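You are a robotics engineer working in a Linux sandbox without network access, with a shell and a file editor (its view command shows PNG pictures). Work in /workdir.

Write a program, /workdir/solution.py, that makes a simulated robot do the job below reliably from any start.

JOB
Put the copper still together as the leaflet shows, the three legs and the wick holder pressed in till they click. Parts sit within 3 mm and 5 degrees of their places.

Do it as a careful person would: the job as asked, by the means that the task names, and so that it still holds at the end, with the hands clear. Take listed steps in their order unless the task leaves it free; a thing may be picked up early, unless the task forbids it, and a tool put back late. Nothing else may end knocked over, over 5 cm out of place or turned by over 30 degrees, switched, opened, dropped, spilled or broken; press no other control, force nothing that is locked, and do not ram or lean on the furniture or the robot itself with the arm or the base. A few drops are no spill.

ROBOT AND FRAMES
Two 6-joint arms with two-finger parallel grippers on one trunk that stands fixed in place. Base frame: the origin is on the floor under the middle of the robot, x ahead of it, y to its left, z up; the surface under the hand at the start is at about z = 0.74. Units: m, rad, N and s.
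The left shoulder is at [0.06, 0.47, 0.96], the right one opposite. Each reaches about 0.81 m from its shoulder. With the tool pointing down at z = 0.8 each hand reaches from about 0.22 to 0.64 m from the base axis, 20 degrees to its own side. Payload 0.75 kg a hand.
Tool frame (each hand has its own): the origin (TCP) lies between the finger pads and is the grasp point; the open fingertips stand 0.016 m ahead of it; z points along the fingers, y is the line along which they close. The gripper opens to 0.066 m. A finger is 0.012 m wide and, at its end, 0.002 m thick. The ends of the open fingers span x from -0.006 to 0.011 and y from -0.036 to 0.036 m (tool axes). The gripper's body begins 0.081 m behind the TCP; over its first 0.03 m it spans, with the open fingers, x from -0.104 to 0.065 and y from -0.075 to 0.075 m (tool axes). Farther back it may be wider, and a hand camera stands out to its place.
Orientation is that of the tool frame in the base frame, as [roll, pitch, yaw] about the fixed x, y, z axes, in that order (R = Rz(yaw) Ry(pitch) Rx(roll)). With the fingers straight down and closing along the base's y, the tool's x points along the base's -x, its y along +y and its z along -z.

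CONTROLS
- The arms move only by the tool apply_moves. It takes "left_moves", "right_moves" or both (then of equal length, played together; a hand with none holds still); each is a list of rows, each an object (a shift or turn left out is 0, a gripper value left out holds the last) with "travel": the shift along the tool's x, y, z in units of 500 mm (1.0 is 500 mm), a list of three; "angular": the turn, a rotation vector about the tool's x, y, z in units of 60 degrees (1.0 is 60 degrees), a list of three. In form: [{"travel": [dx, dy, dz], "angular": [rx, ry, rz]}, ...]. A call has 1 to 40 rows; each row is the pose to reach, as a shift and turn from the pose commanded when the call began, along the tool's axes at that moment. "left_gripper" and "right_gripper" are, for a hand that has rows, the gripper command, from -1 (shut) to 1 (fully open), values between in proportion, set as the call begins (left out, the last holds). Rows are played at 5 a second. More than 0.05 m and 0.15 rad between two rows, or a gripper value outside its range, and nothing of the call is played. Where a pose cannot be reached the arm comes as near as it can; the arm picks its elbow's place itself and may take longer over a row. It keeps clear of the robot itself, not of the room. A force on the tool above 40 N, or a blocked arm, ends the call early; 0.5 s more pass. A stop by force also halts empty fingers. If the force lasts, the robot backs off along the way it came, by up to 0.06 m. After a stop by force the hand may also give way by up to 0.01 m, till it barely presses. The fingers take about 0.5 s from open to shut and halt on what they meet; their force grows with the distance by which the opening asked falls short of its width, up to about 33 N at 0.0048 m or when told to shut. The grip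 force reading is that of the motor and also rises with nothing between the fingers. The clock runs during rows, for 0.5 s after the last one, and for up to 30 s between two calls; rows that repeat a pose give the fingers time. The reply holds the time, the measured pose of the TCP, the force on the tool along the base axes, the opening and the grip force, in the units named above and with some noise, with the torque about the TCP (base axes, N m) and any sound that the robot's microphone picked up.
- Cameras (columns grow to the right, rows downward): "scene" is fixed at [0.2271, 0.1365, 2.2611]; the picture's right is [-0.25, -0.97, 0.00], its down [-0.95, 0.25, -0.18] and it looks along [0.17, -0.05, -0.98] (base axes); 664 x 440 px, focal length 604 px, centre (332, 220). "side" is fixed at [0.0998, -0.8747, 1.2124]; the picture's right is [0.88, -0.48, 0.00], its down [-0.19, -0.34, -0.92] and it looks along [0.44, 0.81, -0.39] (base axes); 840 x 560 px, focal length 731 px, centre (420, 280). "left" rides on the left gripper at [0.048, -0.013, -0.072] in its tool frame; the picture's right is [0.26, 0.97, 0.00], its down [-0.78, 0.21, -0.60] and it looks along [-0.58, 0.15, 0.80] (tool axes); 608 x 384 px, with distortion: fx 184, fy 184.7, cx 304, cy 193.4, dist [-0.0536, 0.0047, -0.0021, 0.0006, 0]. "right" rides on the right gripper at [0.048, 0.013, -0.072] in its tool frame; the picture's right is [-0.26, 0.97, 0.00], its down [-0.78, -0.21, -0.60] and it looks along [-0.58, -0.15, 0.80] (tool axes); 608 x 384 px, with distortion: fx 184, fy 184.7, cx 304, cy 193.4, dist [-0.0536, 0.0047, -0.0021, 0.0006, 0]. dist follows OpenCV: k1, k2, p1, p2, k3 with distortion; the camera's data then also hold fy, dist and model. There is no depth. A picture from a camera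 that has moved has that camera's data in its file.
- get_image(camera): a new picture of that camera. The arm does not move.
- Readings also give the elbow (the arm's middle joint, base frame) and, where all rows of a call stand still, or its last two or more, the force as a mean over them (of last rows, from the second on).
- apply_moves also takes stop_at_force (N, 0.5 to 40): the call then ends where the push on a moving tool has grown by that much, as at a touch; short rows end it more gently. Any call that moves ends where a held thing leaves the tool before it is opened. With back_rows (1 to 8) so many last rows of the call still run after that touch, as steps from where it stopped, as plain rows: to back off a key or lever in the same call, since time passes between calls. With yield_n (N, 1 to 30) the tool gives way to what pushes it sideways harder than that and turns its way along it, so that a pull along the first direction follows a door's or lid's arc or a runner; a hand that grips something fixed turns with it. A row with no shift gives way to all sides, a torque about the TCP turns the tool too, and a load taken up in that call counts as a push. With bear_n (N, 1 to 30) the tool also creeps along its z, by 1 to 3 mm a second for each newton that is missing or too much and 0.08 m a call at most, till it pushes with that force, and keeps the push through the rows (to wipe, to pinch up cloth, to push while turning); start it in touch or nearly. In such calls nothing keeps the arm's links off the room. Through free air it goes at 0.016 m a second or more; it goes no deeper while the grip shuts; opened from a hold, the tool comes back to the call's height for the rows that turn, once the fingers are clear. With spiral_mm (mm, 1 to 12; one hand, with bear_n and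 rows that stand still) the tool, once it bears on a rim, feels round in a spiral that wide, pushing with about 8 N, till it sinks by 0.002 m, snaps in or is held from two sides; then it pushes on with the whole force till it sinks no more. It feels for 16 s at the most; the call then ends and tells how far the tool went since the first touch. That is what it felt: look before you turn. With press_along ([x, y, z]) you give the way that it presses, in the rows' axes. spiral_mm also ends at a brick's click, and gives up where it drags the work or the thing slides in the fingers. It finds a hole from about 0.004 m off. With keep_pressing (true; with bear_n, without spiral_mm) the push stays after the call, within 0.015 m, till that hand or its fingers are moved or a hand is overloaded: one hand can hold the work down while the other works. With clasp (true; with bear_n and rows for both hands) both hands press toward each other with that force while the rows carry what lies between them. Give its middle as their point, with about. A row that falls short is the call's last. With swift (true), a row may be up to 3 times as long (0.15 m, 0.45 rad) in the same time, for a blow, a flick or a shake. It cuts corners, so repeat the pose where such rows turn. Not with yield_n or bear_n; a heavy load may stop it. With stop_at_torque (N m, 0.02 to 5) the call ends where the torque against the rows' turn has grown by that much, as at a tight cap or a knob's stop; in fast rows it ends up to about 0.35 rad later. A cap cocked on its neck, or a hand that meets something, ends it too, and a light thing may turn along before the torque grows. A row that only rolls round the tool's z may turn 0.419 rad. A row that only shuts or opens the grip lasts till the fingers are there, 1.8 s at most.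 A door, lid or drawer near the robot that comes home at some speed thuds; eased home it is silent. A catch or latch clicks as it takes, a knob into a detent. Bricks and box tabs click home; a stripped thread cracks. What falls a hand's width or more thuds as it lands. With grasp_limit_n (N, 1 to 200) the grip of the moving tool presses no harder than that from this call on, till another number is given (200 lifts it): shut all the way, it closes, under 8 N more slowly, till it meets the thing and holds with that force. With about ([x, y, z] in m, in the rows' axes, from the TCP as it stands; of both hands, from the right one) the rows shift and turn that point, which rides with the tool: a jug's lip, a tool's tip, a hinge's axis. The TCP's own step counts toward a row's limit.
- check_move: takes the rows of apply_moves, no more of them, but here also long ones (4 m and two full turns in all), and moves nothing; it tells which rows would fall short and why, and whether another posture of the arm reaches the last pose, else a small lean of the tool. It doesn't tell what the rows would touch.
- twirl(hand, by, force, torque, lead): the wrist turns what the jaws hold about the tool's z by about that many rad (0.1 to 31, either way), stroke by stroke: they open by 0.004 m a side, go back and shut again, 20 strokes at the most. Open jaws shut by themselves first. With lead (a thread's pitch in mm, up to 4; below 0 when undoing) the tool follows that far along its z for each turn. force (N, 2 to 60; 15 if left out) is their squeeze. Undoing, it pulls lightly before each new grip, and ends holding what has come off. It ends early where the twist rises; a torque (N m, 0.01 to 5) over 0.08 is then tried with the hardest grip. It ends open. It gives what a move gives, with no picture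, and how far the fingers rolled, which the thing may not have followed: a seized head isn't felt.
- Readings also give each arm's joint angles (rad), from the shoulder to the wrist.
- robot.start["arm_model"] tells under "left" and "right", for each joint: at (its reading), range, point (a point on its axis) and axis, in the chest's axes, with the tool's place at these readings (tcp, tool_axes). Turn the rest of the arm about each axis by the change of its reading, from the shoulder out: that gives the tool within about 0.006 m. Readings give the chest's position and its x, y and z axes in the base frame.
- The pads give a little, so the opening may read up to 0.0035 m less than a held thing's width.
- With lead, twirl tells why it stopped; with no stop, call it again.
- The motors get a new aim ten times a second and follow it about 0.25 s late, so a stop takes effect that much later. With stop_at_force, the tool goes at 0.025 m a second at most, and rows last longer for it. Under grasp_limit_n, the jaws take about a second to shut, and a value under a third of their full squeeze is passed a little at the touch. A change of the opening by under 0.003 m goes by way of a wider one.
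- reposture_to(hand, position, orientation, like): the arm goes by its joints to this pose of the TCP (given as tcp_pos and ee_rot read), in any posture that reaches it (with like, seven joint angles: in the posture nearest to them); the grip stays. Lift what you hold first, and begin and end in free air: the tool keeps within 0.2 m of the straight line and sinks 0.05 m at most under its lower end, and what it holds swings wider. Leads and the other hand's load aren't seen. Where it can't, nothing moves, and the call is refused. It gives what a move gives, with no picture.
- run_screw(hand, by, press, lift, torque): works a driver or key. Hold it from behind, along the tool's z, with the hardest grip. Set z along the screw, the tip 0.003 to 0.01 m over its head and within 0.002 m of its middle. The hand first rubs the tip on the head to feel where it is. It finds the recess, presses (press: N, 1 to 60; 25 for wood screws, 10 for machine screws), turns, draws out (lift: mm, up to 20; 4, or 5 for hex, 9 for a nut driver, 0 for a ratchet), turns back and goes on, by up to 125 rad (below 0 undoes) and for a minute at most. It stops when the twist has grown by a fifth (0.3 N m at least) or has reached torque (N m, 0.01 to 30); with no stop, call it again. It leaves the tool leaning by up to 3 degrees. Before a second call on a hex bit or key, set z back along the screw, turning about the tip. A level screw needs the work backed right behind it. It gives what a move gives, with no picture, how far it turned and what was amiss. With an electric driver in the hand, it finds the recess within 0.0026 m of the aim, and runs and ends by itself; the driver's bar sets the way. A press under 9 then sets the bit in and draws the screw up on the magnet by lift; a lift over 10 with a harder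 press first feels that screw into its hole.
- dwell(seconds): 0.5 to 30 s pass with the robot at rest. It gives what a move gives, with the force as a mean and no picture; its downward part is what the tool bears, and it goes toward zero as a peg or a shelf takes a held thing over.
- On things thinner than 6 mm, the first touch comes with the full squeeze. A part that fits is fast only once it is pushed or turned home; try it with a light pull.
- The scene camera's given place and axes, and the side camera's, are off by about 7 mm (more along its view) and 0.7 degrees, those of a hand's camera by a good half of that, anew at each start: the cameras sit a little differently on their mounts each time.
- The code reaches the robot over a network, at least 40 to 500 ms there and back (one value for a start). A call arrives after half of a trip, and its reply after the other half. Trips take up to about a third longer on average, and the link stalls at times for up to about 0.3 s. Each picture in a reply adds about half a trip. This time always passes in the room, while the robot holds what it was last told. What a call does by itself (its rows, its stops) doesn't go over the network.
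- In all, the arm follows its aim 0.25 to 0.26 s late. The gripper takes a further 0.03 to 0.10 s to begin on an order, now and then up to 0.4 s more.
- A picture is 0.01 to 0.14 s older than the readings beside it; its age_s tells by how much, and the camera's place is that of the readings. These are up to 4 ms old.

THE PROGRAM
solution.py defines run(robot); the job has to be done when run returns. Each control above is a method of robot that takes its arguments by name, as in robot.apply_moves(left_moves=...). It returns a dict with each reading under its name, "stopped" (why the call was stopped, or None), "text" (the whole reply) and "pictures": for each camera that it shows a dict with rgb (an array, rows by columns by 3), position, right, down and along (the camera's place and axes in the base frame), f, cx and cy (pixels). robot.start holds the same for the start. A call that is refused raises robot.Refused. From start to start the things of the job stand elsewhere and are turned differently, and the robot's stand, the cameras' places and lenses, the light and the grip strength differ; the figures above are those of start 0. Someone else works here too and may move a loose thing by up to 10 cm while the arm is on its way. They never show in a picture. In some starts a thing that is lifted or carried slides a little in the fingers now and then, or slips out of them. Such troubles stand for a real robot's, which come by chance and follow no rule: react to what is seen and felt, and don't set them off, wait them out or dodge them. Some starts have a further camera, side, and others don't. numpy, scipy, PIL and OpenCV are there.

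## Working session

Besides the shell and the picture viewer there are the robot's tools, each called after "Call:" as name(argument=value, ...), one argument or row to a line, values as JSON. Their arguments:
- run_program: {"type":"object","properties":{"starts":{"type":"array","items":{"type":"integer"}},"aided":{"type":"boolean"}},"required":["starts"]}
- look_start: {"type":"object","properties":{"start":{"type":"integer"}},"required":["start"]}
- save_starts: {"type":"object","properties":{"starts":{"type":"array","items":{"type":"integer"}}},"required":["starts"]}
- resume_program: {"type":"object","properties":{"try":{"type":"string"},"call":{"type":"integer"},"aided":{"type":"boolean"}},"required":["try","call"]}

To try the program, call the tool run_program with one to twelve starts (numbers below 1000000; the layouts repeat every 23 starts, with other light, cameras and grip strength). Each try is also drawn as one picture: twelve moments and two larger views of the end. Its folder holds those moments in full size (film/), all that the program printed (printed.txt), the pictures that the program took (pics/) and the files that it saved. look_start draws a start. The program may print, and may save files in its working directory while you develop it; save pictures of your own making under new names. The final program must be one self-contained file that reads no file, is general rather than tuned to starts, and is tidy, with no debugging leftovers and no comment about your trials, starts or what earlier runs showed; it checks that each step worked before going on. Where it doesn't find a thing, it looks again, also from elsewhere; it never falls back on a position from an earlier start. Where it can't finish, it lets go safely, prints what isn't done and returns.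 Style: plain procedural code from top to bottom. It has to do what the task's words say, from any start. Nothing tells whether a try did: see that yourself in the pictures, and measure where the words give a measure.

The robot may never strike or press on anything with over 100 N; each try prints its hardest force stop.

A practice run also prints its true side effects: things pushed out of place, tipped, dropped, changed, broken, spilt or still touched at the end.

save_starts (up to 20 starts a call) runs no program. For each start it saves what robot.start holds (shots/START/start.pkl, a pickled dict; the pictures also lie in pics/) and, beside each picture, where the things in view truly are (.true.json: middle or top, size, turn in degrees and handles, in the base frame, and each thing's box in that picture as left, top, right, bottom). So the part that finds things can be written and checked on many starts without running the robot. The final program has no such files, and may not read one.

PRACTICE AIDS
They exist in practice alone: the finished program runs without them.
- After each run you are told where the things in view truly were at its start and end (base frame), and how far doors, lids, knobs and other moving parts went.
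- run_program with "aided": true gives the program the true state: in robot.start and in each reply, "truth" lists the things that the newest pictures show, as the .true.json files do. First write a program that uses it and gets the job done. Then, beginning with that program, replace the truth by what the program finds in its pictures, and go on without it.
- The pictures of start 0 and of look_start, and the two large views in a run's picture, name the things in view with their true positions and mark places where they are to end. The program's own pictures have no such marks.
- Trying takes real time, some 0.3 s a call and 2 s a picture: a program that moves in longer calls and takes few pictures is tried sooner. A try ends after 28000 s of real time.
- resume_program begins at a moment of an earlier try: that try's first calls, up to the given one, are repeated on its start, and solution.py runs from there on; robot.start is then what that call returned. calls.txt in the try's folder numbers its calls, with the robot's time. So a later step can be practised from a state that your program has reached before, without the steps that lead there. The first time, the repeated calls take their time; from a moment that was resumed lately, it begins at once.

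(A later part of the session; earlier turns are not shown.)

```bash
cd /workdir; cat src/d_fit.py src/e_find.py
```

```text
# ---------------------------------------------------------------- pictures

def camera_pose(picture):
    u, _, vt = np.linalg.svd(np.array([picture['right'], picture['down'], picture['along']], float).T)
    return frame(picture['position'], u @ vt)


def colour_bins(rgb):
    """The cell of each colour in a grid of two hues and brightness."""
    r, g, b = np.moveaxis(np.log(np.float32(rgb) + 12), -1, 0)
    cells = np.arcsinh(2.4 * (r - g)) / 0.12 + 8.5, np.arcsinh(2.1 * (g - b)) / 0.15 + 5.5, g / 0.3 - 7.8
    return np.ravel_multi_index([c.astype(np.int16) for c in cells], COLOUR_GRID, mode='clip').astype(np.int16)


def colour_shares(bins, blur, weights=None):
    counts = np.bincount(bins.ravel(), weights, np.prod(COLOUR_GRID)).reshape(COLOUR_GRID)
    return gaussian_filter(counts / (counts.sum() + 1e-9), blur).ravel()


COLOUR_GRID, FAINT = (28, 22, 12), 20
SHADES = np.array([colour_shares(colour_bins([list(bytes.fromhex(c)) for c in SWATCHES[stuff].split()]), 1) for stuff in SWATCHES])


def make_view(camera, picture):
    return dict(eye=camera + ' eye', joints=dict(JOINTS), opening=dict(OPENING), rgb=np.asarray(picture['rgb'], np.uint8),
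                f=np.array([picture['f'], picture.get('fy', picture['f'])]), c=np.array([picture['cx'], picture['cy']]) - 0.5,
                dist=np.array(picture.get('dist', np.zeros(5)), float), size=np.array(np.shape(picture['rgb'])[1::-1]))


def posed(view):
    """The view with its tones, and its camera where the model now has it."""
    if 'tones' not in view:
        mix = np.array([[1 / 3, 1 / 3, 1 / 3], [1.3, -1.3, 0], [0, 0.8, -0.8]])
        view['tones'] = cv2.GaussianBlur(cv2.transform(view['rgb'].astype(np.float32), mix), (0, 0), 0.6)
    return dict(view, T=world(view['eye'], view['joints']))


def project(view, P):
    P = apply(inv(view['T']), P)
    depth = np.maximum(P[..., 2], 1e-3)
    x, y = P[..., 0] / depth, P[..., 1] / depth
    k1, k2, p1, p2, k3 = view['dist']
    r = np.minimum(x * x + y * y, 9)
    grow = 1 + r * (k1 + r * (k2 + r * k3))
    return np.stack([x * grow + 2 * p1 * x * y + p2 * (r + 2 * x * x),
                     y * grow + p1 * (r + 2 * y * y) + 2 * p2 * x * y], -1) * view['f'] + view['c']


def inside(view, uv, margin=3):
    return np.all((uv > margin) & (uv < view['size'] - 1 - margin), axis=-1)


def sample(image, uv):
    uv, how = uv.astype(np.float32), cv2.INTER_LINEAR if image.ndim == 3 else cv2.INTER_NEAREST
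    return cv2.remap(image, uv[..., 0], uv[..., 1], how, borderMode=cv2.BORDER_REPLICATE)


def edges_of(body, eye, spacing):
    """A body's creases and outlines as seen from an eye: points, and the way across the edge at each."""
    solids, T = body
    points, tangents = [np.zeros((0, 3))], [np.zeros((0, 3))]
    for solid in solids:
        if solid['drawn']:
            S = T @ solid['place']
            p, t, _ = outline(solid, apply(inv(S), eye), spacing * max(np.linalg.norm(apply(T, solid['middle']) - eye), 0.06))
            points.append(apply(S, p))
            tangents.append(t @ S[:3, :3].T)
    P = np.vstack(points)
    side = cross(unit(P - eye), np.vstack(tangents))
    keep = np.linalg.norm(side, axis=1) > 0.25
    return P[keep], unit(side[keep])


def unhidden(bodies, eye, P, side, owner, pixel):
    """Which edge points an eye really sees, with pixels that wide (rad)."""
    ray, far = unit(P - eye), np.linalg.norm(P - eye, axis=1)
    rays = unit(np.vstack([ray - 0.8 * pixel * side, ray + 0.8 * pixel * side]))
    depth, _, which = (a.reshape(2, -1) for a in cast(bodies, eye, rays))
    slack = 0.3 * MM + far * pixel
    return (depth.max(0) > far - slack) & np.any(which == owner, 0) & ~np.any((which != owner) & (depth < far - 3 * slack), 0)


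def edges_in(view, bodies, names, spacing):
    """The edges of the named bodies that a view should show: points, pixels, normals in the picture and owners."""
    eye, pixel, order = view['T'][:3, 3], 1 / view['f'][0], list(bodies)
    found = [edges_of(bodies[name], eye, spacing * pixel) for name in names]
    owner = np.repeat([order.index(name) for name in names], [len(P) for P, _ in found])
    P, side = (np.vstack(a) for a in zip(*found))
    uv = project(view, P)
    keep = np.flatnonzero(inside(view, uv) & (unit(P - eye) @ view['T'][:3, 2] > 0.3))
    keep = keep[unhidden(bodies.values(), eye, P[keep], side[keep], owner[keep], pixel)]
    P, uv = P[keep], uv[keep]
    along = unit(project(view, P + 1e-4 * cross(side[keep], unit(P - eye))) - uv)
    return P, uv, along[:, ::-1] * [-1, 1], np.array(order)[owner[keep]]


def edge_peaks(view, uv, normal, width):
    """Across each edge sample, the places and strengths of the picture's edges."""
    step = 0.5 if width < 7 else 1.0
    offsets = np.arange(-width - 2 * step, width + 2.1 * step, step)
    normal = normal[:, None]
    line = uv[:, None] + offsets[:, None] * normal
    before, on, after = (sample(view['tones'], line + k * normal[..., ::-1] * [-1, 1]) for k in (-1.2, 0, 1.2))
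    mean = (before + on + after) / 3
    across = np.sum((mean[:, 2:] - mean[:, :-2]) ** 2, -1) / (2 * step) ** 2
    skew = np.sum((after - before)[:, 1:-1] ** 2, -1) / 2.4 ** 2
    g = np.sqrt(across)
    a, b, c = g[:, :-2], g[:, 1:-1], g[:, 2:]
    strength = np.where((b > a) & (b >= c), (across / (across + 6 * skew + FAINT))[:, 1:-1], 0)
    place = offsets[2:-2] + step * np.clip((c - a) / (2 * (2 * b - a - c) + 1e-6), -0.5, 0.5)
    best = np.argsort(-strength, 1)[:, :5]
    return np.take_along_axis(place, best, 1), np.take_along_axis(strength, best, 1)


def in_sight(view, bodies, name):
    """Whether a body may be in a view, and large enough there to be of use."""
    if name not in SOLIDS:
        return view['eye'].split()[0] == name.split()[0]
    to = apply(bodies[name][1], MIDDLE[name]) - view['T'][:3, 3]
    far = np.linalg.norm(to)
    half = np.arctan(np.linalg.norm(view['size'] / view['f']) / 2) + 0.1
    return SIZE[name] / far * view['f'][0] > 5 and angle(to, view['T'][:3, 2]) < half + np.arcsin(min(1, SIZE[name] / far))


def fit(views, names, widths=(6, 3), x=None):
    """Finds the errors of the model that lay the named bodies' edges on the edges in the pictures. Changes nothing."""
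    x = np.zeros(len(COV)) if x is None else x
    kept, result = dict(POSE), dict(x=0 * x, score=-np.inf, count={}, match={}, pairs=[])
    for width in widths:
        correct(x)
        pairs, rows, twists, peaks = [], [], [], []
        for view in map(posed, views):
            bodies = scenery(view)
            seen = [name for name in names if in_sight(view, bodies, name)]
            if not seen:
                continue
            P, uv, normal, owner = edges_in(view, bodies, seen, 2.5 if width < 7 else 4)
            if len(P) == 0:
                continue
            slope = np.stack([np.sum((project(view, P + 1e-5 * e) - uv) * normal, 1) for e in np.eye(3)], 1) * 1e5
            place, strength = edge_peaks(view, uv, normal, width)
            eye = basis(view['eye'], view['joints'])
            for name in np.unique(owner):
                k = owner == name
                pairs.append((str(name), view['eye'], int(k.sum())))
                rows.append(np.c_[slope[k], cross(P[k], slope[k])])
                twists.append(basis(name if name in SOLIDS else name.split()[0], view['joints']) - eye)
                peaks.append((place[k], strength[k]))
        POSE.update(kept)
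        if not pairs:
            return result
        counts = np.array([count for _, _, count in pairs])
        first, pair = np.cumsum(counts) - counts, np.repeat(np.arange(len(pairs)), counts)
        G, B = np.vstack(rows), np.vstack(twists)
        place, strength = (np.vstack(a) for a in zip(*peaks))
        S, before = B @ COV @ B.T, B @ x
        place = place + np.sum(G * before.reshape(-1, 6)[pair], 1)[:, None]
        # Neighbouring samples err together, so each body counts as only so many of them.
        worth = (1 / (4 + counts / 30))[pair]
        y = before
        for sigma in np.geomspace(width / 2.2, max(0.55, width / 6), 8):
            like = strength * np.exp(-0.5 * ((place - np.sum(G * y.reshape(-1, 6)[pair], 1)[:, None]) / sigma) ** 2)
            share = like / (like.sum(1, keepdims=True) + 0.15) * (worth / sigma ** 2)[:, None]
            H = block_diag(*np.add.reduceat(G[:, :, None] * (G * share.sum(1)[:, None])[:, None], first))
            g = np.add.reduceat(G * np.sum(share * place, 1)[:, None], first).ravel()
            pull = np.linalg.solve(np.eye(len(S)) + H @ S, g)
            y = y + 1.3 * (S @ pull - y)
        x = COV @ B.T @ pull
    hit = np.max(strength * np.exp(-0.5 * ((place - np.sum(G * (S @ pull).reshape(-1, 6)[pair], 1)[:, None]) / 0.8) ** 2), 1)
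    owner = np.array([name for name, _, _ in pairs])[pair]
    return dict(x=x, B=B, S=S, H=H, g=g, pairs=pairs, hits=np.add.reduceat(hit, first) / counts,
                count={str(name): int(np.sum(owner == name)) for name in np.unique(owner)},
                match={str(name): float(hit[owner == name].mean()) for name in np.unique(owner)},
                score=float(np.sum(worth * np.log((hit + 0.15) / 0.35)) - pull @ S @ pull / 2))


def best_fit(views, names, tries, widths):
    """The best of several fits, begun at errors drawn from the model's own uncertainty."""
    values, vectors = np.linalg.eigh(COV)
    draws = np.random.default_rng(0).normal(size=(tries, len(COV))) * np.sqrt(np.maximum(values, 0)) @ vectors.T
    draws[0] = 0
    return max((fit(views, names, widths, x) for x in draws), key=lambda result: result['score'])


def accept(result, least=0.25):
    """Takes a fit into the model, leaving out the bodies whose edges were not found."""
    if result['pairs']:
        use = np.repeat([hit > least and count > 7 for hit, (_, _, count) in zip(result['hits'], result['pairs'])], 6)
        H, gain = result['H'] * use, COV @ result['B'].T
        solve = np.linalg.inv(np.eye(len(H)) + H @ result['S'])
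        correct(gain @ solve @ (result['g'] * use))
        COV[:] -= gain @ solve @ H @ gain.T
        COV[:] = (COV + COV.T) / 2
    return result


# ---------------------------------------------------------------- searching pictures for a thing
# A picture is unrolled round the plumb line through its camera. A thing then looks the same all along a row,
# so one template for each row and attitude scores every place on the table.

BENCH = np.stack(np.meshgrid(np.arange(0.22, 0.86, 0.0035), np.arange(-0.68, 0.68, 0.0035)), -1).reshape(-1, 2)
DIRECTIONS, EDGE_POINTS, COLOUR_POINTS = 8, 48, 16
TEMPLATES = {}


def tinted(view):
    """Like posed, and with how each colour speaks for each material rather than for the bench."""
    shown = posed(view)
    if 'bins' not in view:
        bins, eye = colour_bins(cv2.GaussianBlur(view['rgb'], (0, 0), 0.6)), shown['T'][:3, 3]
        P = np.insert(BENCH[::13], 2, TABLE, 1)
        uv, rays = project(shown, P), unit(P - eye)
        ahead = rays @ shown['T'][:3, 2]
        free = np.isinf(cast([body for name, body in scenery(view).items() if name not in SOLIDS or name == 'leaflet'], eye, rays)[0])
        area = (free & inside(shown, uv) & (ahead > 0.35)) * np.abs(rays[:, 2] / np.maximum(ahead, 0.35)) ** 3
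        odds = np.zeros((NOTHING + 1, SHADES.shape[1]), np.float32)
        odds[:len(SHADES)] = np.clip(np.log((SHADES + 3e-5) / (colour_shares(sample(bins, uv[None]), 0.8, area) + 1e-4)) / 3, -0.7, 1)
        # Print is told by its many dark marks, so each colour has a second cell for where the picture is that busy.
        light = np.log(view['tones'][..., 0] + 12)
        busy = cv2.blur(np.float32(cv2.morphologyEx(light, cv2.MORPH_BLACKHAT, np.ones((7, 7))) > 0.15), (17, 17)) > 0.12
        view['bins'], view['odds'] = bins + np.int16(busy * odds.shape[1]), np.tile(odds, 2)
        view['odds'][PAPER] = np.r_[odds[PAPER] / 2 - 0.7, odds[PAPER] / 2 + 0.7]
    return posed(view)


def unroll(view):
    """A view's evidence for edges of each direction and for each material, by angle from the plumb line and bearing.
    Arms, leaflet and known parts are left out."""
    view = tinted(view)
    eye, step = view['T'][:3, 3], 1 / view['f'][0]
    widest = min(1.2, np.arctan((np.linalg.norm(BENCH - eye[:2], axis=1).max() + 0.1) / (eye[2] - TABLE)))
    rows, columns = 4 * int(widest / step / 4), 4 * int(np.pi / 2 * 0.75 * np.sin(widest) / step)
    down, bearing = np.arange(-2, rows + 4, 4)[:, None, None] * step, np.arange(-2.5, columns + 4, 4) * 2 * np.pi / columns
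    rays = np.sin(down) * level(bearing) - np.cos(down) * Z
    bodies = [body for name, body in scenery(view).items() if name not in FLOORS]
    hidden = np.isfinite(cast(bodies, eye, rays.reshape(-1, 3))[0]).reshape(rays.shape[:2]) | (rays @ view['T'][:3, 2] < 0.35)
    grid = cv2.resize(np.dstack([project(view, eye + rays), hidden]).astype(np.float32), None, fx=4, fy=4)[4:-4, 4:-4]
    shown = inside(view, grid[..., :2]) & (grid[..., 2] == 0)
    tones = sample(view['tones'], grid)
    a = cv2.Sobel(tones, -1, 0, 1, scale=1 / 8)
    b = cv2.Sobel(tones, -1, 1, 0) * np.float32(step * columns / 16 / np.pi / np.sin((np.arange(rows) + 0.5) * step))[:, None, None]
    aa, ab, bb = (np.einsum('ijk,ijk->ij', u, v) for u, v in ((a, a), (a, b), (b, b)))
    edges = []
    for turn in np.arange(DIRECTIONS) * np.pi / DIRECTIONS:
        c, s = np.float32([np.cos(turn), np.sin(turn)])
        across = c * c * aa + 2 * c * s * ab + s * s * bb
        edges.append(cv2.dilate(across / (across + 6 * (aa + bb - across) + 25), np.ones((3, 3))))
    clutter = 0.3 + 0.6 * cv2.blur(sum(edges) / DIRECTIONS, (15, 15))
    bins, maps = sample(view['bins'], grid), np.zeros((2, DIRECTIONS + NOTHING + 1, rows + 1, columns), np.int8)
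    for k in range(DIRECTIONS + len(SHADES)):
        layer = 60 * (np.log((edges[k] + 0.12) / clutter) if k < DIRECTIONS else view['odds'][k - DIRECTIONS][bins]) * shown
        maps[0, k, :-1], maps[1, k, :-1] = np.tile(layer[:, ::2], 2), np.tile(layer[:, 1::2], 2)
    return dict(eye=eye, step=step, columns=columns, shown=shown, maps=np.lib.stride_tricks.sliding_window_view(maps, columns // 2, 3))


def template(name, tilt, yaw, down, far):
    """Edge points and coloured points about a thing's middle, as seen from that angle off the plumb line along +x."""
    key = (name, round(tilt, 2), round(yaw, 2), round(down, 2), round(far, 2))
    if key not in TEMPLATES:
        body = SOLIDS[name], about(2, yaw) @ about(0, tilt) @ frame(-MIDDLE[name])
        eye = far * (np.cos(down) * Z - np.sin(down) * X)
        P, side = edges_of(body, eye, SIZE[name] / 14 / far)
        keep = np.flatnonzero(unhidden([body], eye, P, side, 0, 1.2 * MM / far))
        length = len(keep) * SIZE[name] / 14
        keep = keep[np.linspace(0, len(keep) - 1, EDGE_POINTS).astype(int)]
        k = np.arange(120) + 0.5
        spots = SIZE[name] * np.sqrt(k / 120)[:, None] * level(k * 2.4) @ swing(Z, unit(eye)).T
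        depth, stuff, _ = cast([body], eye, unit(spots - eye))
        hit = np.flatnonzero(np.isfinite(depth))
        hit = hit[np.linspace(0, 0.9 * (len(hit) - 1), COLOUR_POINTS).astype(int)]
        TEMPLATES[key] = np.vstack([P[keep], eye + unit(spots - eye)[hit] * depth[hit, None]]), side[keep], stuff[hit], length
    return TEMPLATES[key]


def add_scores(scores, name, sheet, tilt, places):
    """Adds one view's evidence for a thing with its middle at each place, for each of its turns about the upright."""
    step, columns, turns, to = sheet['step'], sheet['columns'], len(scores), places - sheet['eye']
    row = np.round(np.arctan2(np.hypot(to[:, 0], to[:, 1]), -to[:, 2]) / (2 * step)).astype(int)
    column = np.round(heading(to) / (4 * np.pi) * columns).astype(int) % (columns // 2)
    last = len(sheet['shown'])
    seen = np.flatnonzero((2 * row < last) & sheet['shown'][np.minimum(2 * row, last - 1), 2 * column])
    if len(seen) == 0:
        return
    rows, index = np.unique(row[seen], return_inverse=True)
    down = rows * 2 * step
    far = -np.mean(to[seen, 2]) / np.cos(down)
    sights, sight = np.unique(np.c_[np.round(down / 0.17) * 0.17, 2 ** np.round(np.log2(far))], axis=0, return_inverse=True)
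    middles = (far[:, None] * (np.sin(down)[:, None] * X - np.cos(down)[:, None] * Z))[:, None]
    ahead = np.round(heading(to[seen]) / (2 * np.pi) * turns).astype(int)
    for turn in range(turns):
        yaw = 2 * np.pi * turn / turns
        near = round(yaw / np.pi * 6) * np.pi / 6
        P, side, stuff, length = (np.array(a)[sight] for a in zip(*[template(name, tilt, near, *s) for s in sights]))
        R = rot(Z * (yaw - near))
        P, side = unit(P @ R.T + middles), side @ R.T
        round_way = level(heading(P[:, :EDGE_POINTS]) + np.pi / 2)
        across = np.arctan2(np.sum(side * round_way, 2), np.sum(side * cross(P[:, :EDGE_POINTS], round_way), 2))
        layer = np.c_[np.round(across / np.pi * DIRECTIONS).astype(int) % DIRECTIONS, DIRECTIONS + stuff]
        shift = np.round(heading(P) / (2 * np.pi) * columns).astype(int) % columns
        found = sheet['maps'][shift % 2, layer, np.minimum(np.arccos(-P[..., 2]) / step, last).astype(int), shift // 2]
        total = found[:, :EDGE_POINTS].sum(1, np.int16) + found[:, EDGE_POINTS:].sum(1, np.int16) * (EDGE_POINTS // COLOUR_POINTS)
        count = length / far / step / 2.5
        scores[(turn + ahead) % turns, seen] += total[index, column[seen]] * (count / (4 + count / 30) / 60 / EDGE_POINTS)[index]


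def ground(xy):
    """The height of the table, or of the tray or base that lies there."""
    height = np.full(np.shape(xy)[:-1], TABLE)
    for name in FLOORS:
        if name in POSE:
            corner, T = SOLIDS[name][0]['P'].max(0), world(name)
            height[np.all(np.abs((xy - T[:2, 3]) @ T[:2, :2]) < corner[:2], -1)] = TABLE + corner[2]
    return height


def rest_height(name, tilt):
    """How high a thing's middle is when it rests on a flat face with that tilt."""
    return -np.min((SKIN[name] - MIDDLE[name]) @ about(0, tilt)[2, :3])


def other_rests(name):
    """The tilts at which a part can lie: on those sides of its section's hull that are under its centre."""
    if name not in ROUND:
        return {'bracket': [np.pi - 0.28], 'pipe': [np.pi / 2, -np.pi / 2]}.get(name, [])
    section = np.vstack([solid['P'] for solid in SOLIDS[name]])
    section = np.vstack([section, section * [-1, 1]])
    section = section[ConvexHull(section).vertices]
    sides = np.roll(section, -1, 0) - section
    along = np.sum(([0, SKIN[name][:, 2].mean()] - section) * unit(sides), 1)
    under = (along > 0) & (along < np.linalg.norm(sides, axis=1)) & (np.linalg.norm(sides, axis=1) > 6 * MM)
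    return [tilt for tilt in heading(sides[under]) % (2 * np.pi) if 0.5 < tilt < 3.2]


def proposals(name, sheets, tilt, spots, count):
    """The likeliest poses of a thing with that tilt, among some spots on the bench."""
    floor = np.full(len(spots), TABLE) if name not in PARTS else ground(spots)
    places = np.c_[spots, floor + (rest_height(name, tilt) if name in PARTS else MIDDLE[name][2])]
    swept = SIZE[name] * (np.sin(tilt) if name in ROUND else 1)
    turns = max(1, int(2 * np.pi * swept / (0.008 if name in PARTS else 0.011)))
    scores = np.zeros((turns, len(places)), np.float32)
    for sheet in sheets:
        add_scores(scores, name, sheet, tilt, places)
    if name == 'leaflet':
        scores[:turns // 2] = -np.inf  # it faces the robot
    best, found = scores.max(0), []
    for _ in range(count):
        k = best.argmax()
        yaw = 2 * np.pi * scores[:, k].argmax() / turns
        found.append((float(best[k]), frame(places[k]) @ about(2, yaw) @ about(0, tilt) @ frame(-MIDDLE[name])))
        best[np.linalg.norm(spots - spots[k], axis=1) < 0.02] = -np.inf
    return found


def colour_evidence(views, name):
    """How far the colours in the views speak for a thing at its pose in the model."""
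    total = 0.0
    for view in map(tinted, views):
        bodies, eye = scenery(view), view['T'][:3, 3]
        if in_sight(view, bodies, name):
            P = apply(bodies[name][1], SKIN[name][::max(1, len(SKIN[name]) // 80)] * 0.9 + MIDDLE[name] * 0.1)
            uv, rays = project(view, P), unit(P - eye)
            depth, stuff, _ = cast([bodies.pop(name)], eye, rays)
            beyond, behind, _ = cast(bodies.values(), eye, rays)
            seen = (depth < beyond) & inside(view, uv) & (rays @ view['T'][:3, 2] > 0.3)
            odds = view['odds'][:, sample(view['bins'], uv[None])[0]]
            gain = np.choose(stuff, odds) - np.maximum(np.choose(behind, odds), 0)
            count = 3 * seen.mean() * SIZE[name] / np.linalg.norm(P[0] - eye) * view['f'][0]
            total += gain[seen].sum() / max(1, seen.sum()) * count / (4 + count / 30)
    return total


def try_pose(name, T, views):
    """Fits a thing to the views from a guess. Gives the evidence for it, the share of its edges found and its pose."""
    enter(name, T, *((4, 8) if name in PARTS else ((5, 5, 0.2), (0.05, 0.05, 2))))
    result = fit(views, [name], (7, 4, 3))
    POSE[name] = T = T @ screw(result['x'][SLOT[name]])
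    evidence = result['score'] + colour_evidence(views, name)
    taken = any(np.linalg.norm(centre(part) - centre(name)) < 0.012 for part in things() if part in ROUND and part != name)
    forget(name)
    return evidence - 1000 * (taken and name in ROUND), result['match'].get(name, 0), T


def vacant(name, spots):
    """The spots where a thing could be without cutting into a known one."""
    if name.endswith('tray'):
        spots = spots[spots[:, 1] * (1 if name.startswith('left') else -1) > 0]
    for known in things() if name != 'leaflet' else ():
        P = apply(inv(world(known)), np.c_[spots, ground(spots) + 0.012])
        if name not in PARTS:
            if known not in PARTS:
                low, high = SKIN[known].min(0), SKIN[known].max(0)
                spots = spots[np.maximum(low - P, P - high)[:, :2].max(1) > (0.04 if name == 'base' else 0.09)]
        elif known in ROUND:
            girth = 0.02 if known in LEGS else 0.6 * (SIZE[known] + min(SIZE[name], 0.03))
            spots = spots[np.linalg.norm(P - MIDDLE[known], axis=1) > girth]
        elif known == 'leaflet':
            spots = spots[(np.abs(P[:, 0]) > 0.22) | (P[:, 1] < 0)]
        elif known == 'base':
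            spots = spots[distance(square(80, 48, 7.9, (0, 174), BRASS), P) > 0.012]
    return spots


def search(name, views, sheets, spots, thorough=False):
    """Looks for a thing among some spots, upright and in every way it can lean or lie. Gives trials of try_pose."""
    forget(name)
    spots, guesses = vacant(name, spots), []
    if len(spots):
        found = proposals(name, sheets, 0, spots, 4 if name in PARTS else 7)
        near = np.any([np.linalg.norm(spots - apply(T, MIDDLE[name])[:2], axis=1) < 0.02 for _, T in found], 0)
        tilts = [0.28] * (name in ROUND) + other_rests(name)
        for tilt in tilts:
            found += proposals(name, sheets, tilt, spots if thorough else spots[near], 3)
        found.sort(key=lambda proposal: -proposal[0])
        if thorough and name in ROUND:
            near = np.linalg.norm(spots - apply(found[0][1], MIDDLE[name])[:2], axis=1) < 0.02
            for tilt in np.arange(0.6, np.pi, 0.3):
                if np.abs(tilt - np.array(tilts)).min() > 0.15:
                    found += proposals(name, sheets, tilt, spots[near], 1)
            found.sort(key=lambda proposal: -proposal[0])
        for score, T in found:
            rivals = sum(np.linalg.norm(apply(T, MIDDLE[name]) - apply(G, MIDDLE[name])) < 0.025 for G in guesses)
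            likely = score > (0.3 if thorough else 0.55) * found[0][0] or len(guesses) < 2
            if likely and len(guesses) < (14 if thorough else 7) and (rivals < (5 if thorough else 2) or T[2, 2] > 0.999):
                guesses.append(T)
    return [try_pose(name, T, views) for T in guesses]


def ranked(trials):
    return sorted([*trials, (-np.inf, 0, None)], key=lambda trial: -trial[0])


def recognise(name, views, sheets, spots, guesses=(), thorough=False, enough=20):
    """Takes a thing into the model if the views show it, trying some guesses first. Gives the trials, best first."""
    trials = ranked(try_pose(name, T, views) for T in guesses)
    if trials[0][0] < 25 or trials[0][1] < 0.45:
        trials = ranked(trials + search(name, views, sheets, spots, thorough))
    if thorough:
        turns = [EYE] + [turn_about(Z * SKIN[name][:, 2].mean(), np.pi * Y)] * (name in ROUND)
        trials = ranked(try_pose(name, T @ turn, views) for _, match, T in trials[:3] if match for turn in turns)
    evidence, match, T = trials[0]
    trace('recognise', name, round(max(evidence, -99)), round(match, 2))
    if evidence > enough and match > 0.33:
        enter(name, T, *((2, 3) if name in PARTS else ((3, 3, 0.2), (0.05, 0.05, 1))))
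        accept(fit(views, [name], (3,)))
    return trials
```

```bash
cd /workdir; cat src/f_plan.py
```

```text
# ---------------------------------------------------------------- room to move

CELL, CORNER, MARGINS = 0.002, np.array([-0.14, -0.9]), np.float32([2, 6, 10, 18, 34]) * np.float32(MM)
# The very tips are left off, so that they may come down on the table.
FINGER_SKIN = np.minimum(np.vstack([skin(FINGERS[1][:1], 0.006), skin(FINGERS[1][1:2], 0.012)]), [1, 1, 0.0143])
GRIPPER_SKIN, LIMB_SKIN, TRUNK_SKIN = skin(GRIPPER + HOUSING, 0.016), skin(LIMB, 0.03), skin(TRUNK, 0.004)
LEVERS = np.array([0.5, 0.5, 0.4, 0.15, 0.2, 0.1])
HOME = {'left': np.array([-0.5, -0.6, 2.05, 0, 1.4, 0]), 'right': np.array([0.5, -0.6, 2.05, 0, 1.4, 0])}


def hand_skin(opening, load=None):
    """Points on the gripper, and on what it holds, in the tool's frame."""
    finger = FINGER_SKIN + Y * opening / 2
    carried = [apply(POSE[load], skin(SOLIDS[load], 0.008))] if load else []
    return np.vstack([finger, finger * [1, -1, 1], GRIPPER_SKIN, *carried])


def arm_skin(hand, q, points):
    fore = POSE[hand + ' root'] @ links(q)[1]
    return np.concatenate([apply(tool_at(hand, q), points), apply(fore, LIMB_SKIN)], -2)


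def cells(P):
    i, j = np.moveaxis(((P[..., :2] - CORNER) / CELL).astype(int), -1, 0)
    return np.clip(i, 0, 599), np.clip(j, 0, 899)


def heights(without=(), arm=None, postures=(), opening=0.066):
    """Maps of how high everything stands, each widened by one of the margins. An arm may count too, in some postures."""
    top, disc = np.full((600, 900), TABLE, np.float32), cv2.getStructuringElement(cv2.MORPH_ELLIPSE, (5, 5))
    for q in postures:
        upper = POSE[arm + ' root'] @ links(q)[0] @ frame(R=swing(Z, unit(UPPER_ARM)))
        P = np.vstack([arm_skin(arm, q, hand_skin(opening, None if held(arm) in without else held(arm))), apply(upper, LIMB_SKIN)])
        np.maximum.at(top, cells(P), np.float32(P[:, 2] + 0.01))
    top = cv2.dilate(top, np.ones((15, 15)))
    standing = [name for name in things() if name not in without and PARENT[name] not in HANDS]
    P = np.vstack([TRUNK_SKIN] + [apply(world(name), SKIN[name]) for name in standing])
    np.maximum.at(top, cells(P), np.float32(P[:, 2]))
    maps = [cv2.dilate(top, np.ones((3, 3)))]
    for growth in np.diff(MARGINS):
        maps.append(cv2.dilate(maps[-1], disc, iterations=round(growth / 2 / CELL)))
    return cv2.merge(maps)


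def clearance(maps, hand, q, points):
    """For each posture, how far the arm stays above or beside all that is in the maps."""
    gaps = [np.zeros(0)]
    for k in range(0, len(q), 50):
        P = arm_skin(hand, q[k:k + 50], points)
        room = np.minimum(np.float32(P[..., 2:]) - maps[cells(P)], MARGINS)
        gaps.append(np.maximum.reduce(list(np.moveaxis(room, -1, 0))).min(1))
    return np.concatenate(gaps)


def strain(q):
    """How awkward postures are: twisted, stretched or near a limit."""
    tight = np.maximum(0, 1 - np.minimum(q - LOWEST, HIGHEST - q) / [0.3, 0.1, 0.4, 0.5, 0.3, 0.4])
    return np.where(allowed(q), (q[..., 3] / 1.6) ** 2 + (q[..., 5] / 2.2) ** 2 + 2 * np.sum(tight ** 2, -1), np.inf)


def stride(hand, q):
    """The length of each step between postures, with turns counted at 0.3 m."""
    T = tool_at(hand, q)
    turn = np.arccos(np.clip((np.sum(T[1:, :3, :3] * T[:-1, :3, :3], (1, 2)) - 1) / 2, -1, 1))
    return np.maximum(np.linalg.norm(np.diff(T[:, :3, 3], axis=0), axis=1), 0.3 * turn)


def raised(hand, q, rise):
    """A posture that much higher up, drawn in where the arm doesn't reach straight above."""
    T = frame(Z * rise) @ tool_at(hand, q)
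    drawn_in = q - np.eye(6)[1] * rise / np.linalg.norm((T - SHOULDER[hand])[:2, 3])
    return next((up for up in (reach(hand, T), drawn_in, (q + drawn_in) / 2) if allowed(up)), q)


def within_bench():
    """A map of how far places lie inside the outline of the trays and the base, where the table is sure to be."""
    floors = np.vstack([apply(world(floor), SKIN[floor]) for floor in FLOORS if floor in POSE])
    between = cv2.fillConvexPoly(np.zeros((600, 900), np.uint8), cv2.convexHull(np.int32(cells(floors)[::-1]).T.copy()), 1)
    return (cv2.distanceTransform(between, cv2.DIST_L2, 5) - cv2.distanceTransform(1 - between, cv2.DIST_L2, 5)) * CELL


def low_way(hand, goal, maps, points, needed):
    """The corners of a way that carries a part low over the bench and round other things rather than over them.
    It is the cheapest one through a lattice of places along, beside and above the straight line."""
    name, start = held(hand), JOINTS[hand]
    load = POSE[name] @ frame(MIDDLE[name])
    a, b = apply(tool_at(hand, np.array([start, goal])), load[:3, 3])
    last = 1 + int(max(np.linalg.norm((b - a)[:2]), 0.2 * np.abs(goal - start)[3:].max()) / 0.03)
    nodes = np.vstack([[0, 0, 0], [last, 0, (b - a)[2] / 0.025], np.mgrid[:last + 1, -5:6, -5:14].reshape(3, -1).T])
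    u = nodes[:, :1] / last
    T = tool_at(hand, start + u * (goal - start)) @ load
    T[:, :3, 3] = a + u * (b - a) * [1, 1, 0] + 0.03 * nodes[:, 1:2] * unit(cross(Z, b - a)) + 0.025 * nodes[:, 2:] * Z
    q = reach(hand, T @ inv(load))
    q[:, 3:] = np.clip(q[:, 3:], LOWEST[3:] + 0.01, HIGHEST[3:] - 0.01)
    keep = 2 + np.flatnonzero(allowed(q[2:]) & (T[2:, 2, 3] > TABLE + 0.03) & (T[2:, 2, 3] < max(a[2], b[2]) + 0.15))
    gap = clearance(maps, hand, q[keep], points)
    keep, gap = (x[gap > np.minimum(needed(q[keep]), 0.018) - 0.001] for x in (keep, gap))
    q, nodes, gap = np.vstack([start, goal, q[keep]]), nodes[[0, 1, *keep]], np.r_[0.02, 0.02, gap]
    P = apply(tool_at(hand, q), load[:3, 3])
    cost = (1 + 30 * (P[:, 2] - TABLE - SIZE[name] / 2) + 4 * (maps[cells(P)][:, -1] > TABLE + 0.03)
            + 10 * np.clip(0.4 - within_bench()[cells(P)] / 0.1, 0, 1) + 250 * (MARGINS[-1] - gap))
    i, j = KDTree(nodes).query_pairs(1.8, output_type='ndarray').T
    i, j = (k[np.abs(q[i] - q[j]).max(1) < 0.5] for k in (i, j))
    weights = (np.linalg.norm((q[i] - q[j]) * LEVERS, axis=1) + 1e-4) * (cost[i] + cost[j])
    onward, way = dijkstra(csr_matrix((weights, (i, j)), (len(q),) * 2), False, 1, True)[1], [0]
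    while onward[way[-1]] >= 0:
        way.append(onward[way[-1]])
    return [q[way]] if way[-1] == 1 else []


def plain_ways(hand, goal):
    """The corners of ways that rise, swing over and come down, the shortest first."""
    ways = []
    for first in (0, 0.04, 0.09, 0.16, 0.25):
        for last in (0, 0.04, 0.09, 0.16, 0.25):
            a, b = raised(hand, JOINTS[hand], first), raised(hand, goal, last)
            drawn_in = np.r_[(a + b)[:1] / 2, HOME[hand][1:3], (a + b)[3:] / 2]
            for via in ([], [raised(hand, (a + b) / 2, 0.08)], [drawn_in], [np.r_[a[:1], drawn_in[1:]], np.r_[b[:1], drawn_in[1:]]]):
                ways.append(np.array([JOINTS[hand], a, *via, b, goal]))
    return sorted(ways, key=lambda corners: np.sum(np.abs(np.diff(corners, axis=0)) @ LEVERS))


def find_way(hand, goal):
    """Postures along a free way to a goal, spaced by the room there is; None if there is no such way."""
    maps = heights((), other(hand), [JOINTS[other(hand)]])
    start, points = JOINTS[hand], hand_skin(OPENING[hand], held(hand))
    if not np.isfinite(goal).all():
        return None
    cramped = min(0.002, clearance(heights(), hand, start[None], points)[0])
    ends = np.maximum(clearance(maps, hand, np.array([start, goal]), points), [cramped, 0.002])

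    def needed(q):
        apart = tool_at(hand, q)[:, None, :3, 3] - tool_at(hand, np.array([start, goal]))[:, :3, 3]
        return np.min(ends + 0.25 * np.linalg.norm(apart, axis=2), 1)

    low, best = low_way(hand, goal, maps, points, needed) if held(hand) else [], (0.45, None)
    for k, corners in enumerate(low + plain_ways(hand, goal)):
        leg, u = spread(np.ceil(np.abs(np.diff(corners, axis=0)) @ LEVERS / 0.02 + 1e-6).astype(int))
        q = np.vstack([start, corners[leg] + u[:, None] * np.diff(corners, axis=0)[leg], goal])
        gap, need = clearance(maps, hand, q, points), needed(q)
        room = np.min(np.where(gap >= need - 0.001, 1, (gap + 0.006) / np.clip(need + 0.006, 0.006, 0.04)))
        if room > best[0]:
            best = room, (q, gap)
        if room > (0.55 if k < len(low) else 0.99):
            break
    if best[1] is None:
        return None
    q, gap = best[1]
    rows = np.r_[0, np.cumsum(stride(hand, q) / np.clip(np.minimum(gap[1:], gap[:-1]) + 0.004, 0.012, 0.036) + 1e-6)]
    at_rows = rows[-1] * (1 - (1 - np.linspace(0, 1, int(rows[-1] * 1.15) + 3)[1:]) ** 1.15)
    return np.stack([np.interp(at_rows, rows, column) for column in q.T], 1)


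# ---------------------------------------------------------------- where to look from

def lookouts(hand, point, fars, downs, maps):
    """Postures that show a point clear of the fingers: joints, camera places, how good each is."""
    far, down, bearing, roll = (a.ravel() for a in np.meshgrid(fars, np.radians(downs), np.arange(24) * 15 * DEG, [-0.7, 0, 0.7]))
    T = frame(point) @ about(2, bearing) @ about(1, np.pi - down) @ about(2, roll)
    T[:, :3, 3] -= far[:, None] * T[:, :3, 2]
    q = reach(hand, T @ inv(frame(POSE[hand + ' eye'][:3, 3], rot(-16 * DEG * Y))))
    q, eyes = q[allowed(q)], T[allowed(q), :3, 3]
    gap = clearance(maps, hand, q, hand_skin(0.066, held(hand)))
    merit = 60 * gap - strain(q) - 0.3 * np.abs(q - JOINTS[hand]).max(1)
    return q[gap > 0.017], eyes[gap > 0.017], merit[gap > 0.017]


def visible(bodies, points, eyes):
    """The share of some points that each eye sees."""
    return np.mean([cast(bodies, p, unit(eyes - p))[0] > np.linalg.norm(eyes - p, axis=1) for p in points], 0)


# ---------------------------------------------------------------- how to hold a part

PINCH = np.array([3.0, 0, 9]) * MM
LEANS = np.r_[0, np.outer([10, 18, 25, 32, 40, 47, 55, 65, 78, 90, 105, 120, 135, 150, 165], [1, -1]).ravel(), 180]
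FAR_LEANS = np.outer([40, 44, 48, 52, 56, 60], [1, -1]).ravel()
BACK_LEANS = np.outer([120, 124, 128, 132, 136, 140, 150, 165], [1, -1]).ravel()


def grips_at(site, width, turns=(0,), leans=LEANS, cost=0.0, short=0.0):
    """Tool poses that pinch a part across the z axis of a site, or that much short of it, each with the part's width
    there and a cost."""
    poses = [site @ about(2, turn * DEG) @ about(1, np.pi - lean * DEG) @ frame(-PINCH - short * MM * Z) for turn in turns for lean in leans]
    return [(T, width * MM, cost + 2 * (T[2, 2] + 1)) for T in poses]


def ring_grips(leans, **more):
    return sum((grips_at(at(yaw=a) @ at(43.5, 0, 4), 21, (90, -90), leans, **more) for a in (0, 20, 40, 60, 80, 100)), [])


def pipe_grips(x, z, slope, **more):
    return grips_at(at(x, 0, z) @ about(1, (90 + slope) * DEG), 11.4, range(0, 360, 15), np.outer([50, 70, 90, 110, 130], [1, -1]).ravel(), **more)


def clear_of(name, grip):
    """Whether the fingers, opened a little, and the gripper's body stay off the part they are to hold."""
    P = apply(grip[0], hand_skin(min(0.066, grip[1] + 0.005)))
    P = P[np.linalg.norm(P - MIDDLE[name], axis=1) < SIZE[name] + 0.01]
    return all(distance(solid, apply(inv(solid['place']), P)).min() > 0.0005 for solid in SOLIDS[name] if solid['hides'])


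GRIPS = {'burner': grips_at(at(z=19), 48) + grips_at(at(z=24), 48, leans=FAR_LEANS, cost=1, short=4)
         + grips_at(at(z=38), 22, leans=FAR_LEANS, cost=2, short=1),
         'wick holder': grips_at(at(z=14.5), 23.6) + grips_at(at(z=26.5), 6.8, cost=3)
         + grips_at(at(z=4), 12, leans=BACK_LEANS, cost=2, short=3),
         **{leg: grips_at(at(z=66), 16) + grips_at(at(z=62), 16, leans=LEANS[9:], cost=0.5, short=3) for leg in LEGS},
         'ring': ring_grips(LEANS[:13]) + ring_grips([0], cost=1, short=3.7) + ring_grips([12, -12], cost=1.5, short=4.9),
         'pot': grips_at(at(z=63), 56.8),
         'grid': grips_at(at(z=23), 14) + grips_at(at(z=1), 50, leans=LEANS[13:], cost=3),
         'column': grips_at(at(z=33), 56.8),
         'onion head': grips_at(at(z=50), 19) + grips_at(at(z=48), 19, leans=LEANS[13:], cost=1, short=3)
         + grips_at(at(z=3), 50.8, leans=BACK_LEANS, cost=3, short=3),
         'bottle': grips_at(at(z=29), 36) + grips_at(at(z=57), 17.6, cost=0.3),
         'funnel': grips_at(at(z=34), 38) + grips_at(at(z=28.5), 38, leans=BACK_LEANS, cost=1, short=3)
         + grips_at(at(z=4), 8.6, leans=BACK_LEANS, cost=2),
         'bracket': grips_at(at(0, 52, 21), 21.8, (0, 180)) + grips_at(at(0, 52, 21), 21.8, (90, -90), cost=0.3)
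         + grips_at(at(0, 52, 24), 30.8, (45, 135, 225, 315), FAR_LEANS, cost=3)
         + grips_at(at(0, 52, 5), 21.8, (90, -90), BACK_LEANS, cost=2)
         + sum((grips_at(at(yaw=a) @ at(0, 32.9, 7.6), 6.2, (0, 180), LEANS[:13], cost=12) for a in (-65, -40, 40, 65)), [])
         + sum((grips_at(at(yaw=a) @ at(0, 32.9, 0), 6.2, (0, 180), BACK_LEANS, cost=12) for a in (-90, -65, 65, 90)), []),
         'cooling pot': grips_at(at(z=65), 57.4),
         'coil': grips_at(at(z=82), 19) + grips_at(at(z=35), 50, cost=3),
         'pipe': pipe_grips(-8, 47.6, 9.6) + pipe_grips(-42, 49.9, -3.6, cost=1) + pipe_grips(22, 42.5, 9.6, cost=1)
         + pipe_grips(-8, 47.6, 9.6, cost=1, short=3),
         'thermometer': grips_at(at(z=21), 30) + grips_at(at(z=18.5), 30, leans=LEANS[11:], cost=0.3)
         + grips_at(at(z=14.5), 30, leans=BACK_LEANS, cost=1, short=3)}
GRIPS = {name: [np.array(column) for column in zip(*[grip for grip in grips if clear_of(name, grip)])] for name, grips in GRIPS.items()}


def likenesses(name):
    """The turns about its own z that leave a part as it is."""
    count = 36 if name in ROUND else 3 if name == 'ring' else 1
    return about(2, np.arange(count) * 2 * np.pi / count)


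def way_out(T):
    """The way up from a grip that keeps a part between the fingers."""
    return unit(Z - T[..., 2:3, 1] * T[..., :3, 1])


def way_up(name):
    """The way to lift a part: straight up, or at a slant if it would take a loose neighbour along."""
    near = [part for part in PARTS if PARENT.get(part, 'lost') is None and np.linalg.norm(centre(part) - centre(name)) < 0.15]

    def room(way):
        P = np.vstack([apply(frame(way * rise) @ world(name), SKIN[name]) for rise in np.arange(1, 7) * 0.008])
        return min([distance(solid, apply(inv(world(part) @ solid['place']), P)).min()
                    for part in near for solid in SOLIDS[part] if solid['hides']], default=1)

    return Z if name in HOLDERS or room(Z) > 0 else max([Z, *unit(2 * Z + level(np.arange(8) * 45 * DEG))], key=room)


def openings(width):
    """How far to open the fingers about a part, with room to spare and without."""
    return np.minimum(0.066, width + np.array([0.016, 0.008]))


def opening_at(hand, q, name, width):
    """The wider of the two openings, if there is room for it in that posture."""
    wide, narrow = openings(width)
    return wide if clearance(heights([name]), hand, q[None], hand_skin(wide))[0] > 0.003 else narrow


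def grip_merits(hand, T, width, maps, rise=0.05):
    """How good tool poses are for coming down to from that high; minus infinity where they won't do."""
    merit, above = np.full(len(T), -np.inf), T.copy()
    above[:, :3, 3] += rise * way_out(T)
    q, over = reach(hand, T), reach(hand, above)
    cost = np.maximum(strain(q), strain(over)) + 10 * (np.abs(q - over).max(1) > 0.8)
    wide, narrow = (hand_skin(opening) for opening in openings(width))
    k = np.flatnonzero(cost < 6)
    k = k[clearance(maps, hand, q[k], narrow) > 0.0019]
    gap = clearance(maps, hand, (q + over)[k] / 2, narrow)
    merit[k] = np.where(gap > 0.0019, -cost[k] - 0.01 / np.maximum(np.minimum(gap, clearance(maps, hand, q[k], wide)), 0.002), -np.inf)
    return merit


def grip_table(hand, name, pose, maps, rise=0.05, wanted=True):
    """For each grip of a part at a pose: how good it is at best, and the tool's pose in the part's frame for that."""
    poses, widths, _ = GRIPS[name]
    G = likenesses(name) @ poses[:, None]
    T = pose @ G
    merit = np.full(G.shape[:2], -np.inf)
    for width in np.unique(widths):
        k = (T[..., 2, 2] < 0.1) & ((widths == width) & wanted)[:, None]
        if k.any():
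            merit[k] = grip_merits(hand, T[k], width, maps, rise)
    return merit.max(1), G[np.arange(len(G)), merit.argmax(1)]


def resting_poses(name, maps, far_from=(), steady=True):
    """Poses in which a part could be put by for a moment, on flat spots with room round them, among the trays and the base."""
    table = np.uint8(within_bench() > -0.025)
    room = np.max([cv2.distanceTransform(table * (np.abs(maps[..., 0] - floor) < 0.003), cv2.DIST_L2, 5)
                   for floor in (TABLE, TABLE + 0.008)], 0) * CELL
    spots = BENCH[room[cells(BENCH)] > 0.006]
    merit = np.minimum(room[cells(spots)] - SIZE[name], 0.03) - 0.07 * np.linalg.norm(spots - [0.36, 0], axis=1)
    for point in far_from:
        merit[np.linalg.norm(spots - point[:2], axis=1) < 0.19] = -np.inf
    for _ in range(12):
        spot = spots[merit.argmax()]
        merit[np.linalg.norm(spots - spot, axis=1) < 0.06] = -np.inf
        for tilt in [tilt for tilt in [0] * (name != 'pipe' or not steady) + other_rests(name) if tilt < 2.5]:
            for yaw in np.arange(1 if name in ROUND and tilt == 0 else 12) * 30 * DEG:
                pose = frame([*spot, ground(spot) + rest_height(name, tilt)]) @ about(2, yaw) @ about(0, tilt) @ frame(-MIDDLE[name])
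                P = apply(pose, SKIN[name])
                low = P[:, 2] < P[:, 2].min() + 0.011
                if room[cells(P[low])].min() > 0.006 and np.all(P[~low, 2] > maps[cells(P[~low])][:, 2]):
                    yield pose


def grip_tables(name, maps):
    """For each hand, the tables for taking a part from where it is and for putting it on its seat."""
    return ({hand: grip_table(hand, name, squared(world(name)), maps, wanted=hand != PARENT[name]) for hand in HANDS},
            {hand: grip_table(hand, name, seat(name), maps, STEPS[name][2] * MM + 0.022)[0] - GRIPS[name][2] for hand in HANDS})


def best_plan(name, first, merits, pose):
    total, hand = max([(first[hand][0] + merits[hand], hand) for hand in HANDS], key=lambda pair: pair[0].max())
    return total.max(), dict(hand=hand, grip=first[hand][1][total.argmax()], width=GRIPS[name][1][total.argmax()], halfway=pose)


def plans_by_table(name, first, last, maps, far_from):
    """Plans to put a part by where a new grip takes it to its seat, or at least does better."""
    for pose in resting_poses(name, maps, far_from):
        here = {hand: grip_table(hand, name, pose, maps, wanted=np.isfinite(np.maximum(first[hand][0], last[hand])))[0] for hand in HANDS}
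        merit, plan = best_plan(name, first, {hand: here[hand] - GRIPS[name][2] / 2 for hand in HANDS}, pose)
        onward = max((here[hand] + last[hand]).max() for hand in HANDS)
        hope = -30 - 10 * angle(pose[:3, 2], Z) - 30 * np.linalg.norm(pose[:2, 3] - [0.36, 0])
        yield merit + max(onward, hope) - 3 - 3 * (name in TOTTERING and pose[2, 2] > 0.99), plan


def plans_by_hand(name, first, last, maps):
    """Plans to hold a part out for the other hand, which takes it at another place and from another side."""
    poses, widths, _ = GRIPS[name]
    tips, bodies = (np.linalg.norm(P - P[:, None], axis=2) for P in (apply(poses, PINCH), apply(poses, -0.12 * Z)))
    apart = 300 * np.minimum(tips, 0.06) + 100 * np.minimum(bodies, 0.22)
    tilts = [EYE] if world(name)[2, 2] > -0.5 else about(0, np.radians([-90, 90]))
    for hand in HANDS:
        taker = other(hand)
        for turn in [about(2, yaw) @ tilt for yaw in np.arange(12) * 30 * DEG for tilt in tilts]:
            pose = frame([0.35, 0, 0.95]) @ turn @ frame(-MIDDLE[name])
            here, grips = grip_table(hand, name, pose, maps, wanted=np.isfinite(first[hand][0]))
            giving = first[hand][0] + here
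            taking = grip_table(taker, name, pose, maps, wanted=np.isfinite(last[taker]))[0] + last[taker]
            promise = giving + np.max(taking + apart, 1)
            for k in [k for k in np.argsort(-promise)[:4] if np.isfinite(promise[k])]:
                held_out = heights([name], hand, [reach(hand, pose @ grips[k])], widths[k])
                onward = grip_table(taker, name, pose, held_out, wanted=np.isfinite(taking))[0] + last[taker]
                plan = dict(hand=hand, grip=first[hand][1][k], width=widths[k], halfway=pose @ grips[k] @ inv(first[hand][1][k]))
                yield giving[k] + onward.max() - 6, dict(plan, held_out=True)


def plan_carry(name, far_from=()):
    """How to take a part to its seat, or else halfway: to a pose from which a new grip does better, or far from
    some points. Gives the hand, its pose in the part's frame, the width there and that halfway pose, or None."""
    holder = PARENT[name] in HANDS and PARENT[name]
    maps = heights([name], holder, [JOINTS[holder]], OPENING[holder]) if holder else heights([name])
    first, last = grip_tables(name, maps)
    best = best_plan(name, first, last, None) if len(far_from) == 0 else (-np.inf, None)
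    if best[0] < -9 and not holder and any(np.isfinite(first[hand][0]).any() for hand in HANDS):
        for choice in plans_by_table(name, first, last, maps, far_from):
            best = max(best, choice, key=lambda choice: choice[0])
            if best[0] > -8:
                break
        if best[0] < -15 and name in HANDED and len(far_from) == 0:
            best = max([best, *plans_by_hand(name, first, last, maps)], key=lambda choice: choice[0])
    trace('plan', name, best[1] and best[1]['hand'], best[0], best[1] and best[1]['halfway'] is not None and best[1]['halfway'][:3, 2:].T.ravel() * 100)
    return best[1] if np.isfinite(best[0]) else None


def in_the_way(name):
    """The fewest loose parts without which the hands would get at a part and at its seat."""
    def free(gone):
        first, last = grip_tables(name, heights([name, *gone]))
        return max(first[hand][0].max() for hand in HANDS) + max(last[hand].max() for hand in HANDS) > -np.inf

    gone = [part for part in PARTS if part != name and PARENT.get(part, 'lost') is None]
    if not free(gone):
        return []
    for part in sorted(gone, key=lambda part: (part not in HOLDERS, -np.linalg.norm(centre(part) - centre(name)))):
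        if free(set(gone) - {part}):
            gone.remove(part)
    return gone


# ---------------------------------------------------------------- the leaflet's steps: what each part sits on, where, how deep

STEPS = {'burner': ('base', at(*POT_AXIS, 16.8), 5.4), 'wick holder': ('burner', at(z=30), 8),
         **{leg: ('base', at(*POT_AXIS + hole, 11), 11.2) for leg, hole in zip(LEGS, LEG_HOLES)},
         'ring': ('base', at(*POT_AXIS, 89.2), 9), 'pot': ('ring', at(z=-2.7), 7.7), 'grid': ('pot', at(z=54.4), 15.6),
         'column': ('pot', at(z=60), 10), 'onion head': ('column', at(z=35.4), 10.6),
         'bottle': ('base', at(*COOLER_AXIS, 17), 5.2), 'funnel': ('bottle', at(z=46.5), 13.5),
         'bracket': ('base', at(*COOLER_AXIS, 140.6), 33.4), 'cooling pot': ('bracket', at(z=-36.3), 43.9),
         'coil': ('cooling pot', at(z=14.4), 63.6), 'pipe': ('coil', at(-72.5, 0, 78.5), 9.5),
         'thermometer': ('pipe', at(-72.5, 0, 56.1), 13.7)}
HANDED = ('grid', 'funnel', 'bracket', 'pipe')
CLICKING, TOTTERING = ('wick holder', *LEGS), ('wick holder', 'funnel', 'cooling pot', 'thermometer', *LEGS)
FEET = {name: np.zeros((1, 3)) for name in PARTS}
FEET.update(ring=np.c_[LEG_HOLES, np.zeros(3)] * MM, bracket=np.array([[0, 52, 0], [0, 26, 0]]) * MM,
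            pipe=np.array([[-72.5, 0, 27.7], [72.5, 0, 0]]) * MM)


def squared(T, within=4):
    """A pose set upright if it is so within some degrees."""
    return T if angle(T[:3, 2], Z) > within * DEG else frame(T[:3, 3], swing(T[:3, 2], Z) @ T[:3, :3])


def seat(name):
    """Where a part belongs, on its support as that stands now. The pipe spans from the onion head to the coil."""
    support, place, _ = STEPS[name]
    if name == 'pipe':
        head, coil = apply(world('onion head'), Z * 0.053), apply(world('coil'), Z * 0.088)
        return frame((head + coil) / 2 - Z * 0.0234) @ about(2, heading(coil - head))
    return squared(world(support) @ place, 90)
```

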